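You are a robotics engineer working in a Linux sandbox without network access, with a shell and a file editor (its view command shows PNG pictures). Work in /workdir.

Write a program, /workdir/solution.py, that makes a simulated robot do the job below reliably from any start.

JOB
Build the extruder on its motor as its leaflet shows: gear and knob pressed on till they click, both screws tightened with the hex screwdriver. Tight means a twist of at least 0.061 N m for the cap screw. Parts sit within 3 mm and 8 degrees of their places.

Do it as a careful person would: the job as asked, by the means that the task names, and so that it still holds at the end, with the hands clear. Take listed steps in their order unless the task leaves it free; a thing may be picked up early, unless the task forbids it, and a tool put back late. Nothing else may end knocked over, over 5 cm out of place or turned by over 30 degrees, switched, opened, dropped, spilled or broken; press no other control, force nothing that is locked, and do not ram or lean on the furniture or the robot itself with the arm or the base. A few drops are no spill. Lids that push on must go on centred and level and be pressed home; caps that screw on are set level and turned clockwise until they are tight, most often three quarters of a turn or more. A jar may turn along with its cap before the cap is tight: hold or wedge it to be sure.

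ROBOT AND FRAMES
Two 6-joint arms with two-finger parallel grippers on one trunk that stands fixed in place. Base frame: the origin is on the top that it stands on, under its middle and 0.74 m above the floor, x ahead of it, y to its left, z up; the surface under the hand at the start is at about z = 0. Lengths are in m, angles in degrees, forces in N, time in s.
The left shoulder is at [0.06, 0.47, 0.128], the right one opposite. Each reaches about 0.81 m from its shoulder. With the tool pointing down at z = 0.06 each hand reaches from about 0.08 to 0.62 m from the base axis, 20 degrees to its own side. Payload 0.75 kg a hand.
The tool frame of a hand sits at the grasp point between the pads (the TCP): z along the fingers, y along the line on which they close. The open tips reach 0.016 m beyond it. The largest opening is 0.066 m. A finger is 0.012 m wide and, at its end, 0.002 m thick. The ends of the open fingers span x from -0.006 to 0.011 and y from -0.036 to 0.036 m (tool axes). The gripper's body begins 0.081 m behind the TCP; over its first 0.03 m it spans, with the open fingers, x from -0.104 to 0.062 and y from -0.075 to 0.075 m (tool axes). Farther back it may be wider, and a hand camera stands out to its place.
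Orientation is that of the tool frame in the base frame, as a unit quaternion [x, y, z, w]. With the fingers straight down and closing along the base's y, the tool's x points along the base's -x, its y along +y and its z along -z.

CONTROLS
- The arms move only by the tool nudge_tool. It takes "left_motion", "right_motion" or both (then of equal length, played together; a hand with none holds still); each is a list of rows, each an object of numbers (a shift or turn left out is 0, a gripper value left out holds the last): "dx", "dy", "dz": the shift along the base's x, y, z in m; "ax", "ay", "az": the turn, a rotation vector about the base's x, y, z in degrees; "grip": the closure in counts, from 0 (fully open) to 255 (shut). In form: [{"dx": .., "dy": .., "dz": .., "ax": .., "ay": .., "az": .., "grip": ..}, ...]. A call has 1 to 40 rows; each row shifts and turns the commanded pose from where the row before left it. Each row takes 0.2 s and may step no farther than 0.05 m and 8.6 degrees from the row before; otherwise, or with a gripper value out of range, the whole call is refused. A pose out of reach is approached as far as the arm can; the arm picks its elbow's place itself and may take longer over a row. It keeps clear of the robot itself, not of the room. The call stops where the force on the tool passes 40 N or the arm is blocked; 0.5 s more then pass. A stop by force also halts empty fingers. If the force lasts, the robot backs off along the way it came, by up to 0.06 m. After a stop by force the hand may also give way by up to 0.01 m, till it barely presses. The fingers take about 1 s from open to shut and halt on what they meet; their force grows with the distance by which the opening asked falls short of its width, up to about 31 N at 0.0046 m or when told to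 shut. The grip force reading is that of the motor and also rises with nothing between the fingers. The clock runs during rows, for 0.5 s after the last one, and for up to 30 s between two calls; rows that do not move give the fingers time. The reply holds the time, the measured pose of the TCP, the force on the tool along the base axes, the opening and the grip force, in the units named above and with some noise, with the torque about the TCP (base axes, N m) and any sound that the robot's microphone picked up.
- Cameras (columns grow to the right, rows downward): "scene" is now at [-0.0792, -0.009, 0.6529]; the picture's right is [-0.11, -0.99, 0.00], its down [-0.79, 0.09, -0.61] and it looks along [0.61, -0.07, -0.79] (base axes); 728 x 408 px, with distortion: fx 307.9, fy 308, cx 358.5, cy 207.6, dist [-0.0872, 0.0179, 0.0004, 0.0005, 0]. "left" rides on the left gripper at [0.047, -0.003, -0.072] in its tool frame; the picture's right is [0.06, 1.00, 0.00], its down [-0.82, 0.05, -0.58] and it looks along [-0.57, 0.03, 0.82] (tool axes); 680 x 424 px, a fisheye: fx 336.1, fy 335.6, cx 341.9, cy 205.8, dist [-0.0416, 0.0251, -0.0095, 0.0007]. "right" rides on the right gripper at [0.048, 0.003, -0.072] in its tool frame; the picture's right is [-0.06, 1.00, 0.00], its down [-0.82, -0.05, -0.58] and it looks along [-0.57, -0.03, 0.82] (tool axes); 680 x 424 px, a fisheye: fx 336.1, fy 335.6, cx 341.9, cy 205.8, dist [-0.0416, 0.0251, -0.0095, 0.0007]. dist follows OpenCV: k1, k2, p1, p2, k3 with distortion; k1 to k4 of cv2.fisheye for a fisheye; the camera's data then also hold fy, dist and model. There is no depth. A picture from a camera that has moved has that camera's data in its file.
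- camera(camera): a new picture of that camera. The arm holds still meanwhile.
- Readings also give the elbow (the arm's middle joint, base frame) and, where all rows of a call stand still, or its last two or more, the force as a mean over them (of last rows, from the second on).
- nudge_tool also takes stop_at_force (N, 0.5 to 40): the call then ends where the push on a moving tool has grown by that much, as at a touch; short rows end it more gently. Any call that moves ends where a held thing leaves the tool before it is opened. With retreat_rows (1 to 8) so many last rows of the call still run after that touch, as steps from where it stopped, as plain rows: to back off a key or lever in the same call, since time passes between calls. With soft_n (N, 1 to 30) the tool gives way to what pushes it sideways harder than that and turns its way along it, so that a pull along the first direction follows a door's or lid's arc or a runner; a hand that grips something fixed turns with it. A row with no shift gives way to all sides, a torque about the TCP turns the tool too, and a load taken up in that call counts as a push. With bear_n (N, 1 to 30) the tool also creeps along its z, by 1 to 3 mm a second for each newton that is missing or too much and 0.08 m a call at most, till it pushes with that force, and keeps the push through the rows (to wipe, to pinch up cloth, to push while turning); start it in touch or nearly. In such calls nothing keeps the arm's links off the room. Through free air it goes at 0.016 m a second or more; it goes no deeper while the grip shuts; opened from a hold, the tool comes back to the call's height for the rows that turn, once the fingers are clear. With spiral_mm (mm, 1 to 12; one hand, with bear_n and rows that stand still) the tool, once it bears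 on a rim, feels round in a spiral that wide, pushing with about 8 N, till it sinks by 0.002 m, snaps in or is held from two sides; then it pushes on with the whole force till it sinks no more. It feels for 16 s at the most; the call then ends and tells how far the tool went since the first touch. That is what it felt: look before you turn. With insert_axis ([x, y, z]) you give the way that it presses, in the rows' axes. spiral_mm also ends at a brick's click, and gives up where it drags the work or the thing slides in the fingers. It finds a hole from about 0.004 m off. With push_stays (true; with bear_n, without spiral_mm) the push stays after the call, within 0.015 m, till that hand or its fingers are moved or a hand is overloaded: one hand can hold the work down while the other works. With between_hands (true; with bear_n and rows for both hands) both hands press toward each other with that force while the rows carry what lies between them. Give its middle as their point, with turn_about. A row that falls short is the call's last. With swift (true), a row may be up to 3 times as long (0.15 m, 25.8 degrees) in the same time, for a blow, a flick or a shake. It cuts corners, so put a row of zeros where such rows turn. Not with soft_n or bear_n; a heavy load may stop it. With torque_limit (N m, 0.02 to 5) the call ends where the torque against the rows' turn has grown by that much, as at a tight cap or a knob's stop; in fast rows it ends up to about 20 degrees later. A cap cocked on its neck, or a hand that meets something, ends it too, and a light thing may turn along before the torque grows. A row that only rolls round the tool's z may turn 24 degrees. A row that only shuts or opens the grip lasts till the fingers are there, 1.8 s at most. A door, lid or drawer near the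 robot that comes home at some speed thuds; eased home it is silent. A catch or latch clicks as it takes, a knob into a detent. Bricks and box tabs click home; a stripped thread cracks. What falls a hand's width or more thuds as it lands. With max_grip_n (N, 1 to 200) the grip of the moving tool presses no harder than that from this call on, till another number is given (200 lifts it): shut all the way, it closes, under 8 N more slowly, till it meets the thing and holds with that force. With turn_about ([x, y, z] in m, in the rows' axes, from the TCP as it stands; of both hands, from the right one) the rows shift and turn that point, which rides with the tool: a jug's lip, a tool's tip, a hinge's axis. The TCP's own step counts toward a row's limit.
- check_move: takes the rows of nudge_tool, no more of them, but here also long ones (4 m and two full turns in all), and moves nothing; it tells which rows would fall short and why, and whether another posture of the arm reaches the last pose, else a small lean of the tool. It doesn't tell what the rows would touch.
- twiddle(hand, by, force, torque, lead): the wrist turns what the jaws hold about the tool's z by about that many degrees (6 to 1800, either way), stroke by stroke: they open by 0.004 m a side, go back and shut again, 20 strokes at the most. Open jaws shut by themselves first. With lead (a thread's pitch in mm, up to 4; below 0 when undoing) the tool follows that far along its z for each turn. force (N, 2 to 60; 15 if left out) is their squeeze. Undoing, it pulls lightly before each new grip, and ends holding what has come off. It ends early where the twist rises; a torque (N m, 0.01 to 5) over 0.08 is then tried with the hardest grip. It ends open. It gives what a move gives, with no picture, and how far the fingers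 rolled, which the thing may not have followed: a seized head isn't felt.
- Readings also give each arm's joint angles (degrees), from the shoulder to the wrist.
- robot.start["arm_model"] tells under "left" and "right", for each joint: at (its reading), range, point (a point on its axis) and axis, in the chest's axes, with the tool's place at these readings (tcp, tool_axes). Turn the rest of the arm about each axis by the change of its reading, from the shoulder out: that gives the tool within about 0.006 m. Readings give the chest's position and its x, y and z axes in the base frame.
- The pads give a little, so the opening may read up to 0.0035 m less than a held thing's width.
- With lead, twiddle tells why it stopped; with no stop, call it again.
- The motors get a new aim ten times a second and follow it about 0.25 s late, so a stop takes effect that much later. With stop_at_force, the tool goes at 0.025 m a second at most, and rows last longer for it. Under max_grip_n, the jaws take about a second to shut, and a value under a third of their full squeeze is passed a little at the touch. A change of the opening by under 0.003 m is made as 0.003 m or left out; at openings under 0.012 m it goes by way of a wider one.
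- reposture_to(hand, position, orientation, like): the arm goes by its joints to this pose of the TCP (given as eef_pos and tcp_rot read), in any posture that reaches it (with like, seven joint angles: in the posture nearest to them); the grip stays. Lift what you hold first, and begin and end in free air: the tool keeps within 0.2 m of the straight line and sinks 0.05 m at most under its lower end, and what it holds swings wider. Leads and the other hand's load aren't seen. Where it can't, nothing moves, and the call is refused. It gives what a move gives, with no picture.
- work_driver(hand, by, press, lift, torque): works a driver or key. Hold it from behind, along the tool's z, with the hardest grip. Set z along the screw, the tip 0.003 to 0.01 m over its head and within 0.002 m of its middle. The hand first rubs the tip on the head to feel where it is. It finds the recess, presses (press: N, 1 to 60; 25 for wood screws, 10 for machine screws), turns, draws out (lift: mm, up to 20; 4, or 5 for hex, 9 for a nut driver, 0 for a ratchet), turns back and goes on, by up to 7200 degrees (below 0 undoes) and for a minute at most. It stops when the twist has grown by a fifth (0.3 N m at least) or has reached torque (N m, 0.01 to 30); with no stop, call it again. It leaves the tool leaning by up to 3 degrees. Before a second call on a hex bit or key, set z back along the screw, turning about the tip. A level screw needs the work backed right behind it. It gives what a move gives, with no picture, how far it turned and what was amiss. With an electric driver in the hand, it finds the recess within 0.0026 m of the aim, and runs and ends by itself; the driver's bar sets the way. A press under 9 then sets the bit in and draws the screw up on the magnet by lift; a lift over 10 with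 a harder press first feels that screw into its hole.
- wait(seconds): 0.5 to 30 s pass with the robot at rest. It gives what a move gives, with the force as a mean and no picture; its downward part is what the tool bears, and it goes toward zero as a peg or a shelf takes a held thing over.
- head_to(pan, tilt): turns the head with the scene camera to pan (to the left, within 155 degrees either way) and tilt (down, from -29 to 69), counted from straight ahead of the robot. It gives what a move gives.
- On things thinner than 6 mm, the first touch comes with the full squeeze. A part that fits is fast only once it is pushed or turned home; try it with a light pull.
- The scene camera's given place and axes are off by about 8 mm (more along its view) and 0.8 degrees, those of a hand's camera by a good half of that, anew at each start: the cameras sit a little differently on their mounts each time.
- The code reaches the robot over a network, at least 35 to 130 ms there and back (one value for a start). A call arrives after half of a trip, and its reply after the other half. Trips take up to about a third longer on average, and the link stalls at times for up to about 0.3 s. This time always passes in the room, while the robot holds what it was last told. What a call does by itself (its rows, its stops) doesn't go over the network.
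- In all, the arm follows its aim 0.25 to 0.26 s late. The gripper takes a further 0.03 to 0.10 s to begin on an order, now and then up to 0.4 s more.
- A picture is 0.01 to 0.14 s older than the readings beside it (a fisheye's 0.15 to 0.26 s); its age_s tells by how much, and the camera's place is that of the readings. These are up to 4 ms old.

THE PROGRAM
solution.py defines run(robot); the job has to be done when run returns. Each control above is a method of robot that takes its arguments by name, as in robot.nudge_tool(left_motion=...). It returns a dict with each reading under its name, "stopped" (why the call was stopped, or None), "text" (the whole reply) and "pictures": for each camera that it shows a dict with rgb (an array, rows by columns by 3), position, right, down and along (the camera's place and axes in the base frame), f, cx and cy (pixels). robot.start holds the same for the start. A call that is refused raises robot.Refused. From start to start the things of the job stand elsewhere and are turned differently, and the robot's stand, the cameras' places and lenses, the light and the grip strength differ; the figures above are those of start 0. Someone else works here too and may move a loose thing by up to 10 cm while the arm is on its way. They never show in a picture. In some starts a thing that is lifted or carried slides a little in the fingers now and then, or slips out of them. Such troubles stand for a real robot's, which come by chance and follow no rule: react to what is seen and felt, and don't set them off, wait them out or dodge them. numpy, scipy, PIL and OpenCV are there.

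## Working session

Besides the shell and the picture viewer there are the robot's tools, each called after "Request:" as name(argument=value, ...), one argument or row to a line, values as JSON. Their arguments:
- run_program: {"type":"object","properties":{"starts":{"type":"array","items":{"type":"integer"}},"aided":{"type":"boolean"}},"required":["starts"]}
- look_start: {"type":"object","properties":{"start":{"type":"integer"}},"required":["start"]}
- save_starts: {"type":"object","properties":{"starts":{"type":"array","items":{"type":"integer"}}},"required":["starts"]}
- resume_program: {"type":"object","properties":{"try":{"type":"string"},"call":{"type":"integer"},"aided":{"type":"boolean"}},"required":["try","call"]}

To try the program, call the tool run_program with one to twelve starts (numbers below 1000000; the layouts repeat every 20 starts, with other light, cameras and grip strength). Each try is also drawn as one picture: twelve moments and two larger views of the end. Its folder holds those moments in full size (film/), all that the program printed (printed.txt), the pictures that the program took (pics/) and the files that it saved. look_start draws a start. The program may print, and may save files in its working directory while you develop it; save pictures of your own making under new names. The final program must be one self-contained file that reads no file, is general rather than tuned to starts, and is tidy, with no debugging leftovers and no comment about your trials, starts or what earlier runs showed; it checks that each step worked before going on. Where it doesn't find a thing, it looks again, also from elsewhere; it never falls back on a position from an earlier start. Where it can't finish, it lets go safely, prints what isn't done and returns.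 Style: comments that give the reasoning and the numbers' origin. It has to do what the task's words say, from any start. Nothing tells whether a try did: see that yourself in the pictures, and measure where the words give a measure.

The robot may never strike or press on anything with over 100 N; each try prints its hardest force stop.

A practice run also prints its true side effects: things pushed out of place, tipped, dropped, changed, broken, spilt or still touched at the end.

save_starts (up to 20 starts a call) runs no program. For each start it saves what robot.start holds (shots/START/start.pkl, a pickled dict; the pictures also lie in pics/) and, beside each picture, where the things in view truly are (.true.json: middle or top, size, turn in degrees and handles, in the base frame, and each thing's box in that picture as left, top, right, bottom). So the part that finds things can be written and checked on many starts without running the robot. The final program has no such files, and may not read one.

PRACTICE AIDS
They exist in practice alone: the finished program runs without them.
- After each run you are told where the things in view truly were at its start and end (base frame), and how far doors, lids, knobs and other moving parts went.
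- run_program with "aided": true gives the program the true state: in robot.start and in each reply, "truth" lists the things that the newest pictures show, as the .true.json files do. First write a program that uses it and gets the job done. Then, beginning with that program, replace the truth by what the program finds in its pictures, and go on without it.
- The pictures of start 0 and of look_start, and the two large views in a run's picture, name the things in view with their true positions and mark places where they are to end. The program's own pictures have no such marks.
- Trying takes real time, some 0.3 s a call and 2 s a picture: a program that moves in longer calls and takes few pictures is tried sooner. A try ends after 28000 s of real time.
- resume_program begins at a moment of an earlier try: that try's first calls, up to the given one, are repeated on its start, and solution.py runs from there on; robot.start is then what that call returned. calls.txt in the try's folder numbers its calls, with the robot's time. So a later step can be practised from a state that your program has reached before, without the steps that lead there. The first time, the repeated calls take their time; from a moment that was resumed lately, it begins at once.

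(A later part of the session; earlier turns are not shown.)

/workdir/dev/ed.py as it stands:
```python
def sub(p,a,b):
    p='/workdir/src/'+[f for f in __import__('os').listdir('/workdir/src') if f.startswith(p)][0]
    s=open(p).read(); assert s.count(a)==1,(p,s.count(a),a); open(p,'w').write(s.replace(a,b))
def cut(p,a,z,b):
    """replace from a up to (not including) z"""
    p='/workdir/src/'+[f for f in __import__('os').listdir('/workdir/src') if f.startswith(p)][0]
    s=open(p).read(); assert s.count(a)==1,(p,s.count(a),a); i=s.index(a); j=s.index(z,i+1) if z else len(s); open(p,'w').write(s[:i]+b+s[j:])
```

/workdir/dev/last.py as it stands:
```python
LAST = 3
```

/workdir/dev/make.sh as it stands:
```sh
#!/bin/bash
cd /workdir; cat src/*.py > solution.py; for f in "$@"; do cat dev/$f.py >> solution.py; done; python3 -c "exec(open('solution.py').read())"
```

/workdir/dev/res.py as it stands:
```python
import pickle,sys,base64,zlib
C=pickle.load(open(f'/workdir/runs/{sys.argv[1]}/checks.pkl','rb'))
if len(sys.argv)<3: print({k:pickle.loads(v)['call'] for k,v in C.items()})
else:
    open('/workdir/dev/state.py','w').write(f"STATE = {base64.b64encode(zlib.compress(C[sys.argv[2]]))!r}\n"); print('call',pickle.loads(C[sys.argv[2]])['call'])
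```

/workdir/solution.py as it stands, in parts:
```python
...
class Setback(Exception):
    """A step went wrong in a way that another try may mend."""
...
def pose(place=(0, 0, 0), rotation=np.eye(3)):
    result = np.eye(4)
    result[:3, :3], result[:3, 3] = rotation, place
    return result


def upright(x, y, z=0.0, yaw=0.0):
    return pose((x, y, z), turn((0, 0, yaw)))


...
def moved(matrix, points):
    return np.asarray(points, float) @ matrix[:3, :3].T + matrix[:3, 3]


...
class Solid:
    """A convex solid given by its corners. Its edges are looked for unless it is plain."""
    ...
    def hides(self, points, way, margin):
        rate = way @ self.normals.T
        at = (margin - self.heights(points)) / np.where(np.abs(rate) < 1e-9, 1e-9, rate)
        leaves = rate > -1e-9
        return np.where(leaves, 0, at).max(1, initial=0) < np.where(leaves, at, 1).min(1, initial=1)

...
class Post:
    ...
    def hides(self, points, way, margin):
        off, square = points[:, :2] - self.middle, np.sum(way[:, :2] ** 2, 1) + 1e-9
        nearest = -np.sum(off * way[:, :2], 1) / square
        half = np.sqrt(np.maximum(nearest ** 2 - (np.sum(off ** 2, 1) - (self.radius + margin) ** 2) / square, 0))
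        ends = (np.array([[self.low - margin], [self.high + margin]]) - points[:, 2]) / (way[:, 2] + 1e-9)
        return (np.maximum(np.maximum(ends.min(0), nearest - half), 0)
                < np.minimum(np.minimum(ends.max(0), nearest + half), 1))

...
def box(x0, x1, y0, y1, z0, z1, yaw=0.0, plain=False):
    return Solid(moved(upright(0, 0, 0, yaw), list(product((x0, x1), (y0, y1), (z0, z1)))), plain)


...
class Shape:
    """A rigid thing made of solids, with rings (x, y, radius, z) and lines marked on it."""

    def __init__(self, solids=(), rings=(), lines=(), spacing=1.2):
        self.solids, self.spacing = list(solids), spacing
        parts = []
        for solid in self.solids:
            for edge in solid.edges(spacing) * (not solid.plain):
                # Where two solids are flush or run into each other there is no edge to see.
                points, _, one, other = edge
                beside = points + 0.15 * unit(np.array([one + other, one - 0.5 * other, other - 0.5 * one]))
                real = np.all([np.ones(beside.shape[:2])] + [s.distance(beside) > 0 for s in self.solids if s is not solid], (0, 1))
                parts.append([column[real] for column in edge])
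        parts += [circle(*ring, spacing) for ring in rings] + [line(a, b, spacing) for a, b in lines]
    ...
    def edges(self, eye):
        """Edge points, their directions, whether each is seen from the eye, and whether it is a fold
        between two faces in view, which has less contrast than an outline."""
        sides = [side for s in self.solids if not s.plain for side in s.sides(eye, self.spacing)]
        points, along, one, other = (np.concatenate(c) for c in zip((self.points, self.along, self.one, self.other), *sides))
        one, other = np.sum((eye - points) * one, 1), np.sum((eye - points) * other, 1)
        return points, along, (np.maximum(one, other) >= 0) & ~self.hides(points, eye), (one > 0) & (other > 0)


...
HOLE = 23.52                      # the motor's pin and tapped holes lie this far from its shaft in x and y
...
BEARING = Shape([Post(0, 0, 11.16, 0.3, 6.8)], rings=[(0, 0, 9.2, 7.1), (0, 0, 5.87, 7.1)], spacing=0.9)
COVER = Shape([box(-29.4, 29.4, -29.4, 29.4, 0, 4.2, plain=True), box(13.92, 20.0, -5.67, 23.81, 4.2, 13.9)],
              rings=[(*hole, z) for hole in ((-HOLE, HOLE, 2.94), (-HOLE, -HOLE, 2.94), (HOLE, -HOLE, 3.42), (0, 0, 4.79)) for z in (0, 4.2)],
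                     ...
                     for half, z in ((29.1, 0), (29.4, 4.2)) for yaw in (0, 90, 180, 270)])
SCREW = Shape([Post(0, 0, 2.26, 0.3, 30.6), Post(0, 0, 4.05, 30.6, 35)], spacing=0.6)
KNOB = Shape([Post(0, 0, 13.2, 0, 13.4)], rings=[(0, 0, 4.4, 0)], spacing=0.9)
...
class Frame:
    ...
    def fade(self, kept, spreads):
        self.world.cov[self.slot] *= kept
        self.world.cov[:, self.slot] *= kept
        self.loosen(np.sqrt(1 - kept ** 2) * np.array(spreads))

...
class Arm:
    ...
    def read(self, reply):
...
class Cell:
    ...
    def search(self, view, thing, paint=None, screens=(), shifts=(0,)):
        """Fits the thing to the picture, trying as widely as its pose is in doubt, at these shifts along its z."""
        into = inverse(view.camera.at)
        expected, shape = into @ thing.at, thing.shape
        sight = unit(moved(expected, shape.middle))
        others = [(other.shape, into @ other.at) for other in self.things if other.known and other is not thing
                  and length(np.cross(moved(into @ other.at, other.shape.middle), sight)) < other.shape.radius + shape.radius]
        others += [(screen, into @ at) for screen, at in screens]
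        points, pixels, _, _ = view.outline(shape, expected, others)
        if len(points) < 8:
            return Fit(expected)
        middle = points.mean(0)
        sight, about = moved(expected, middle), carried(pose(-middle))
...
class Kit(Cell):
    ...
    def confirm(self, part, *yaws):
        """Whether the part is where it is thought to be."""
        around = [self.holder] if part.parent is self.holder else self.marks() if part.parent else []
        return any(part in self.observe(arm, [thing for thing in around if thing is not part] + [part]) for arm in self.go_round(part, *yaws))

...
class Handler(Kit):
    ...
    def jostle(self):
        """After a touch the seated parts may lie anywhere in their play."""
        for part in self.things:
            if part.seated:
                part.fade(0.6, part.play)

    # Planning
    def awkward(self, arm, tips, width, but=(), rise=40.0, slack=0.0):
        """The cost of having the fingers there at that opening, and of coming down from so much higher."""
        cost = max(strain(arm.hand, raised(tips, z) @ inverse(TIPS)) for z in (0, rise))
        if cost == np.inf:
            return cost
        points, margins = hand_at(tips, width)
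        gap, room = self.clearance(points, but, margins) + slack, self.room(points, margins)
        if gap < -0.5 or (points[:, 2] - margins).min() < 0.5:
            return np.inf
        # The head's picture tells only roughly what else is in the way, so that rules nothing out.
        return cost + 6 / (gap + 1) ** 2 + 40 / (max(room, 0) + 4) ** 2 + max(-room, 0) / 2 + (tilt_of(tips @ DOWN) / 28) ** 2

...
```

```bash
cd /workdir/dev; cat > /tmp/e1.py <<'EOF'
from ed import *
sub('20', '''    """A rigid thing made of solids, with rings (x, y, radius, z) and lines marked on it."""

    def __init__(self, solids=(), rings=(), lines=(), spacing=1.2):
        self.solids, self.spacing = list(solids), spacing
''', '''    """A rigid thing made of solids, with rings (x, y, radius, z) and lines marked on it. If it is
    pale, the folds between two faces in view aren't looked for."""

    def __init__(self, solids=(), rings=(), lines=(), spacing=1.2, pale=False):
        self.solids, self.spacing, self.pale = list(solids), spacing, pale
''')
sub('20', '''        return points, along, (np.maximum(one, other) >= 0) & ~self.hides(points, eye), (one > 0) & (other > 0)
''', '''        fold = (one > 0) & (other > 0)
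        return points, along, (np.maximum(one, other) >= 0) & ~self.hides(points, eye) & ~(fold & self.pale), fold
''')
cut('40', "COVER = Shape(", "SCREW = Shape(", '''COVER_HOLES = [(*hole, z) for hole in ((-HOLE, HOLE, 2.94), (-HOLE, -HOLE, 2.94), (HOLE, -HOLE, 3.42), (0, 0, 4.79)) for z in (0, 4.2)]
COVER = Shape([box(-29.4, 29.4, -29.4, 29.4, 0, 4.2, plain=True), box(13.92, 20.0, -5.67, 23.81, 4.2, 13.9)], COVER_HOLES,
              lines=[moved(upright(0, 0, z, yaw), [(half, -half, 0), (half, half, 0)])      # the lower ones show only from below
                     for half, z in ((29.1, 0), (29.4, 4.2)) for yaw in (0, 90, 180, 270)])
# On the red body it is the cover's lower edges that stand out, while its sides are as white as its top.
SEATED_COVER = Shape([Solid(solid.corners) for solid in COVER.solids], COVER_HOLES, pale=True)
''')
sub('60', '''        expected, shape = into @ thing.at, thing.shape
''', '''        expected, shape = into @ thing.at, SEATED_COVER if thing.shape is COVER and thing.seated else thing.shape
''')
sub('70', '''        """After a touch the seated parts may lie anywhere in their play."""
        for part in self.things:
            if part.seated:
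                part.fade(0.6, part.play)
''', '''        """After a touch the seated parts may lie anywhere in their play, which is a millimetre at the most."""
        for part in self.things:
            if part.seated:
                part.fade(0.6, part.play)
                part.local = pose((*-np.clip(part.seat - part.local, -1, 1)[:2, 3] + (part.seat - part.local)[:2, 3], 0)) @ part.local
''')
sub('70', '''                part.local = pose((*-np.clip(part.seat - part.local, -1, 1)[:2, 3] + (part.seat - part.local)[:2, 3], 0)) @ part.local
''', '''                off = (part.local - part.seat)[:2, 3]
                part.local = upright(*np.clip(off, -1, 1) - off) @ part.local
''')
sub('80', '''        if cost == np.inf:
            raise Setback('neither hand can get at the motor')
''', '''        if cost == np.inf:
            # What seems to be in the way may have been measured wrongly.
            self.jostle()
            self.confirm(self.lever)
            raise Setback('neither hand can get at the motor')
''')
EOF
PYTHONPATH=. python3 /tmp/e1.py; python3 res.py 044_start537 9; echo "LAST = 10" > last.py; cd ..; dev/make.sh wrap state last; python3 - <<'EOF'
exec(open('/workdir/solution.py').read())
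print(len(SEATED_COVER.points), len(COVER.points), SEATED_COVER.size, COVER.size, SEATED_COVER.blur, COVER.blur)
o=np.array([1.5,-0.3]); print(upright(*np.clip(o,-1,1)-o)[:3,3])
EOF
```

```text
call 443
642 626 [13.9 58.8 58.8] [13.9 58.8 58.8] 0.017985611510791366 0.017985611510791366
[-0.5  0.   0. ]
```

Request:
resume_program(
  try="044_start537",
  call=443,
)

```text
start 537: the program ran to its end; ended at 896 s after 115 calls; force stops 0; side effects: none; picture: runs/045_start537/film.png
truly, at the start (base frame, m): extruder body middle [0.318, 0.055, 0.011], turned -11.0 degrees; pivot bush middle [0.414, -0.203, 0.008], turned 170.0 degrees; tension lever middle [0.098, 0.054, 0.007], turned 69.0 degrees; idler bearing middle [0.252, -0.248, 0.004], turned -175.0 degrees; extruder cover middle [0.161, -0.124, 0.007], turned 27.0 degrees; pressure spring middle [0.183, -0.189, 0.005], turned 71.0 degrees; cap screw middle [0.345, -0.25, 0.022], turned 90.0 degrees; cap screw middle [0.345, -0.284, 0.022], turned 90.0 degrees; drive gear middle [0.364, -0.077, 0.007], turned -120.0 degrees; feed knob middle [0.23, -0.2, 0.007], turned 71.0 degrees; hex screwdriver middle [0.343, -0.331, 0.076], turned -90.0 degrees; spring rest middle [0.245, -0.32, 0.003], turned -90.0 degrees; extruder leaflet middle [0.555, -0.076, 0.133], turned -90.0 degrees; spent cartridge middle [0.292, 0.286, 0.028], turned -78.0 degrees; fan hood middle [0.39, 0.38, 0.02], turned -96.0 degrees; new cartridge middle [0.261, 0.383, 0.028], turned -155.0 degrees
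truly, at the end (base frame, m): extruder body middle [0.29, -0.08, 0.071], turned -90.0 degrees; pivot bush middle [0.313, -0.103, 0.074], turned 103.0 degrees; tension lever middle [0.302, -0.075, 0.073], turned -89.0 degrees; idler bearing middle [0.29, -0.101, 0.076], turned -172.0 degrees; extruder cover middle [0.29, -0.08, 0.089], turned -90.0 degrees; pressure spring middle [0.294, -0.059, 0.071], turned -92.0 degrees; cap screw middle [0.267, -0.103, 0.077], turned 104.0 degrees; cap screw middle [0.267, -0.056, 0.077], turned 150.0 degrees; drive gear middle [0.29, -0.08, 0.074], turned -129.0 degrees; feed knob middle [0.23, -0.2, 0.007], turned 71.0 degrees; hex screwdriver middle [0.343, -0.331, 0.076], turned -90.0 degrees; new cartridge middle [0.261, 0.383, 0.028], turned -155.0 degrees; spent cartridge middle [0.292, 0.286, 0.028], turned -78.0 degrees; spring rest middle [0.245, -0.32, 0.003], turned -90.0 degrees; fan hood middle [0.39, 0.38, 0.02], turned -96.0 degrees; filter tub middle [0.28, 0.54, 0.033], turned -90.0 degrees
Built.
sim 896 s, 558 calls, 20 pictures, cpu 7 s
```

```bash
cd /workdir; ls runs | tail -3; grep -v 'CHECK\|stops so far\|settled\|see holder' runs/045_start537/log.txt | sed 's/  */ /g; s/\[ /[/g' | cut -c1-140 | head -90
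```

```text
044_start601
044_start629
045_start537
[443 t0 p0] STEP 9 put in the screw
[447 t730 p1] see motor 0.82 176 m 0.00 [0.38 0.05 0.25 -0.1 0.11 -0.01] 0.1s
[447 t730 p1] see cover 0.86 283 m 0.00 [0.05 -0.07 0.41 -0.01 0.2 0.02] 0.1s
[447 t730 p1] see body 0.00 0 m 0.00 [0. 0. 0. 0. 0. -0.] 0.0s
[447 t730 p1] see lever 0.67 58 m 0.00 [0.12 -0.08 0.15 0.08 0.02 0.35] 0.0s
[447 t730 p1] squeeze? [array([-0.55, -0.52, 0.2 ]), array([-0.25, 0.21, -0.11])] ['motor', 'cover', 'lever']
[457 t748 p1] squeezed 58.50 [-0.64 0.23 1.06 -0.05 -0.27 -0.04]
[461 t752 p2] see motor 0.83 159 m 0.00 [0.03 0.18 0.13 -0.03 0.15 -0.01] 0.1s
[461 t752 p2] see cover 0.86 247 m 0.00 [0.06 -0.34 0.03 0.03 0.33 0.17] 0.1s
[461 t752 p2] see body 0.00 0 m 0.00 [-0. -0. 0. -0. 0. -0.] 0.0s
[461 t752 p2] see lever 0.67 55 m 0.00 [-0.06 0.11 -0.01 -0.01 0.03 0.06] 0.0s
[461 t752 p2] squeeze? [array([0., 0., 0.]), array([0.05, -0.3 , 0.16])] ['motor', 'cover', 'lever']
[465 t762 p3] see screw 0.79 105 m 0.28 [1.07 0.45 -1.59 -0.31 -0.05 -0.02] 0.0s
[465 t762 p3] PLAN screw right 0.40 best put 0.30 lean 0.00 tilt 0.34
[469 t768 p4] see screw 0.58 86 m 0.00 [0.04 0.08 -0.17 -0.1 -0.13 0. ] 0.0s
[473 t773 p5] see screw 0.68 96 m -0.01 [0.2 0.16 -0.55 -0.15 -0.03 -0.01] 0.0s
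[476 t777 p6] see screw 0.56 104 m 0.28 [0. -0.29 0.84 -0.11 -0.06 -0. ] 0.0s
[477 t779 p6] took screw [0.55 0.56 1.21 -0.16 0.18 0.14] width 7.00
[480 t782 p7] see screw 0.65 164 m 0.24 [0.26 0.28 0.18 0.39 -0.37 0. ] 0.1s
[480 t782 p7] see screw 0.65 164 m 0.24 [0.27 0.27 0.51 0.61 -0.63 -0. ] 0.2s
[480 t782 p7] see screw 0.64 168 m 0.25 [-2.02 -2.84 1.23 -4.32 2.97 0.04] 0.4s
[480 t782 p7] held [-0.11 0. -4.53 0.01 -0.2 -0. ] 7.00
[483 t786 p8] see screw 0.77 162 m 0.30 [0.29 -0.12 0.6 0.31 -0.76 -0.01] 0.1s
[483 t786 p8] see motor 0.85 417 m 0.00 [0.11 -0.1 -0.13 0.03 -0.1 0.03] 0.0s
[483 t786 p8] see cover 0.90 77 m 0.00 [-0. 0.23 -0.25 -0.1 0.04 0.01] 0.0s
[483 t786 p8] see body 0.78 90 m 0.00 [-0.13 -0.46 -0.04 -0.01 -0.06 -0.25] 0.1s
[483 t786 p8] see lever 0.62 69 m 0.00 [0.08 0.21 0.01 -0.04 0.02 -0.07] 0.0s
[488 t793 p9] see screw 0.71 164 m 0.32 [-0.49 -1.19 0.76 -1.45 0.51 0. ] 0.1s
[488 t793 p9] see motor 0.87 404 m 0.00 [-0.28 -0.31 0.05 -0.03 -0.02 -0.02] 0.0s
[488 t793 p9] see cover 0.90 65 m 0.00 [-0.02 0.1 -0.11 -0.07 0.02 -0.03] 0.0s
[488 t793 p9] see body 0.69 94 m 0.00 [-0.14 -0.23 -0.05 -0.03 -0.09 -0.04] 0.0s
[488 t793 p9] see lever 0.63 72 m 0.00 [0.05 0.06 -0.02 -0. -0. -0.07] 0.0s
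[488 t793 p9] grip [-0.04 -0.03 -4.49 0.25 -0. 0. ] doubt [0.38 0.4 0.64 0.65 0.63 0.53]
[496 t808 p9] lower 0.38 lag 0.38 push 0.68
[498 t809 p10] in hole? -1.1974797 -0.061130494
[504 t817 p10] lower -0.66 lag -0.66 push -1.26
[504 t817 p10] lowered [-0.2 0.46 3.04 -0.06 0.09 0.09]
[509 t823 p11] see motor 0.84 462 m 0.00 [-0.05 -0.1 -0. 0.06 -0.03 -0.03] 0.0s
[509 t823 p11] see cover 0.79 199 m 0.00 [-0.01 0.21 -0.31 -0.14 -0.03 -0.34] 0.1s
[509 t823 p11] see body 0.78 116 m 0.00 [-0.2 0.05 0. -0.07 -0.06 0.41] 0.1s
[509 t823 p11] see lever 0.56 66 m 0.00 [0.16 0.12 -0.09 -0.12 0.02 -0.24] 0.1s
[509 t823 p11] see screw 0.80 68 m 0.00 [0.19 0.12 -0.02 -0.03 0.05 0. ] 0.0s
[509 t823 p11] placed screw [0.17 0.04 0.23 -0.01 0.03 -0. ] True
[509 t823 p11] STEP 10 put in the screw
[513 t829 p12] see screw 0.84 108 m 0.25 [0.76 0.39 -1.23 -0.07 -0.26 0. ] 0.0s
[513 t829 p12] PLAN screw right 6.65 best put 0.29 lean 36.00 tilt 0.25
[517 t836 p13] see screw 0.69 117 m -0.11 [-0.13 0.93 0.95 -0.12 0.14 -0.01] 0.0s
[522 t843 p14] see screw 0.63 119 m -0.01 [-0.27 0.72 0.62 -0.02 0.05 0. ] 0.0s
[525 t847 p15] see screw 0.66 119 m 0.02 [0.02 0.13 0.01 -0.01 -0. -0. ] 0.1s
[526 t848 p15] took screw [0. 0.02 -0.4 0.18 0.04 0. ] width 7.00
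[529 t851 p16] see screw 0.64 180 m 0.12 [-0.01 0.63 1.34 -0.54 -0.46 -0. ] 0.1s
[529 t851 p16] see screw 0.67 179 m 0.12 [0.42 -0.77 1.26 -2.83 -1.15 0.02] 0.2s
[529 t851 p16] see screw 0.67 179 m 0.12 [0.47 -0.9 1.14 -2.62 -1.11 0.02] 0.4s
[529 t851 p16] held [-0.14 0.03 -4.53 -0.09 -0.14 0.06] 7.00
[532 t857 p17] see screw 0.71 179 m 0.31 [0.34 -0.13 0.84 -0.4 -1.38 -0. ] 0.1s
[532 t857 p17] see motor 0.75 183 m 0.00 [0.28 0.38 -0.77 0.07 0.06 0.07] 0.1s
[532 t857 p17] see cover 0.86 157 m 0.00 [0.16 -0.16 -0.44 0.08 0.16 0.14] 0.0s
[532 t857 p17] see body 0.70 79 m 0.00 [0.06 0.1 -0.01 -0.03 -0. -0.12] 0.0s
[532 t857 p17] see lever 0.83 65 m 0.00 [0. -0.11 -0.14 -0.09 -0.02 0.03] 0.0s
[537 t864 p18] see screw 0.71 179 m 0.32 [-0.14 0.01 0.52 -0.15 -0.57 -0. ] 0.1s
[537 t864 p18] see motor 0.81 196 m 0.00 [0.09 0.03 -0.38 -0. 0.1 0.13] 0.0s
[537 t864 p18] see cover 0.83 108 m 0.00 [0.12 -0.12 -0.29 0.12 0.12 0.03] 0.0s
[537 t864 p18] see body 0.73 104 m 0.00 [-0.05 0.02 0.06 -0.05 -0. -0.07] 0.0s
[537 t864 p18] see lever 0.84 65 m 0.00 [0.01 -0.21 -0.15 -0.07 -0.02 -0.03] 0.0s
[537 t864 p18] grip [-0.46 0.02 -4.58 -0.08 -0.88 0.06] doubt [0.28 0.72 0.53 1.04 0.43 0.53]
[544 t877 p18] lower -0.67 lag -1.71 push 0.28
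[546 t878 p19] in hole? -1.5853224 -0.06044625
[552 t886 p19] lower -0.08 lag -0.08 push 0.23
[552 t886 p19] lowered [-1.14 -0.75 3.63 -0.26 0.15 -0.07]
[557 t892 p20] see motor 0.75 166 m 0.00 [0.3 -0.18 -0.43 -0.04 0.07 0.07] 0.1s
[557 t892 p20] see cover 0.84 149 m 0.00 [0.24 -0.21 -0.42 0.06 0.13 0. ] 0.1s
[557 t892 p20] see body 0.71 92 m 0.00 [-0.04 0.01 0.01 -0.06 -0. -0.06] 0.1s
[557 t892 p20] see lever 0.82 67 m 0.00 [0.03 -0.27 -0.11 -0.03 -0.01 0.03] 0.0s
[557 t892 p20] see screw 0.80 74 m 0.00 [0.16 0.01 0.04 -0. 0.05 -0. ] 0.0s
[557 t892 p20] placed screw [0.06 -0.06 0.31 0.01 0.01 0. ] True
```

```bash
cd /workdir; python3 dev/final.py; wc -l solution.py; python3 -c "import ast;ast.parse(open('solution.py').read());print('ok')"; grep -n "note(" solution.py | head
```

```text
unused in sides {'spacing', 'eye'}
2287 lines, longest 165
2287 solution.py
ok
```

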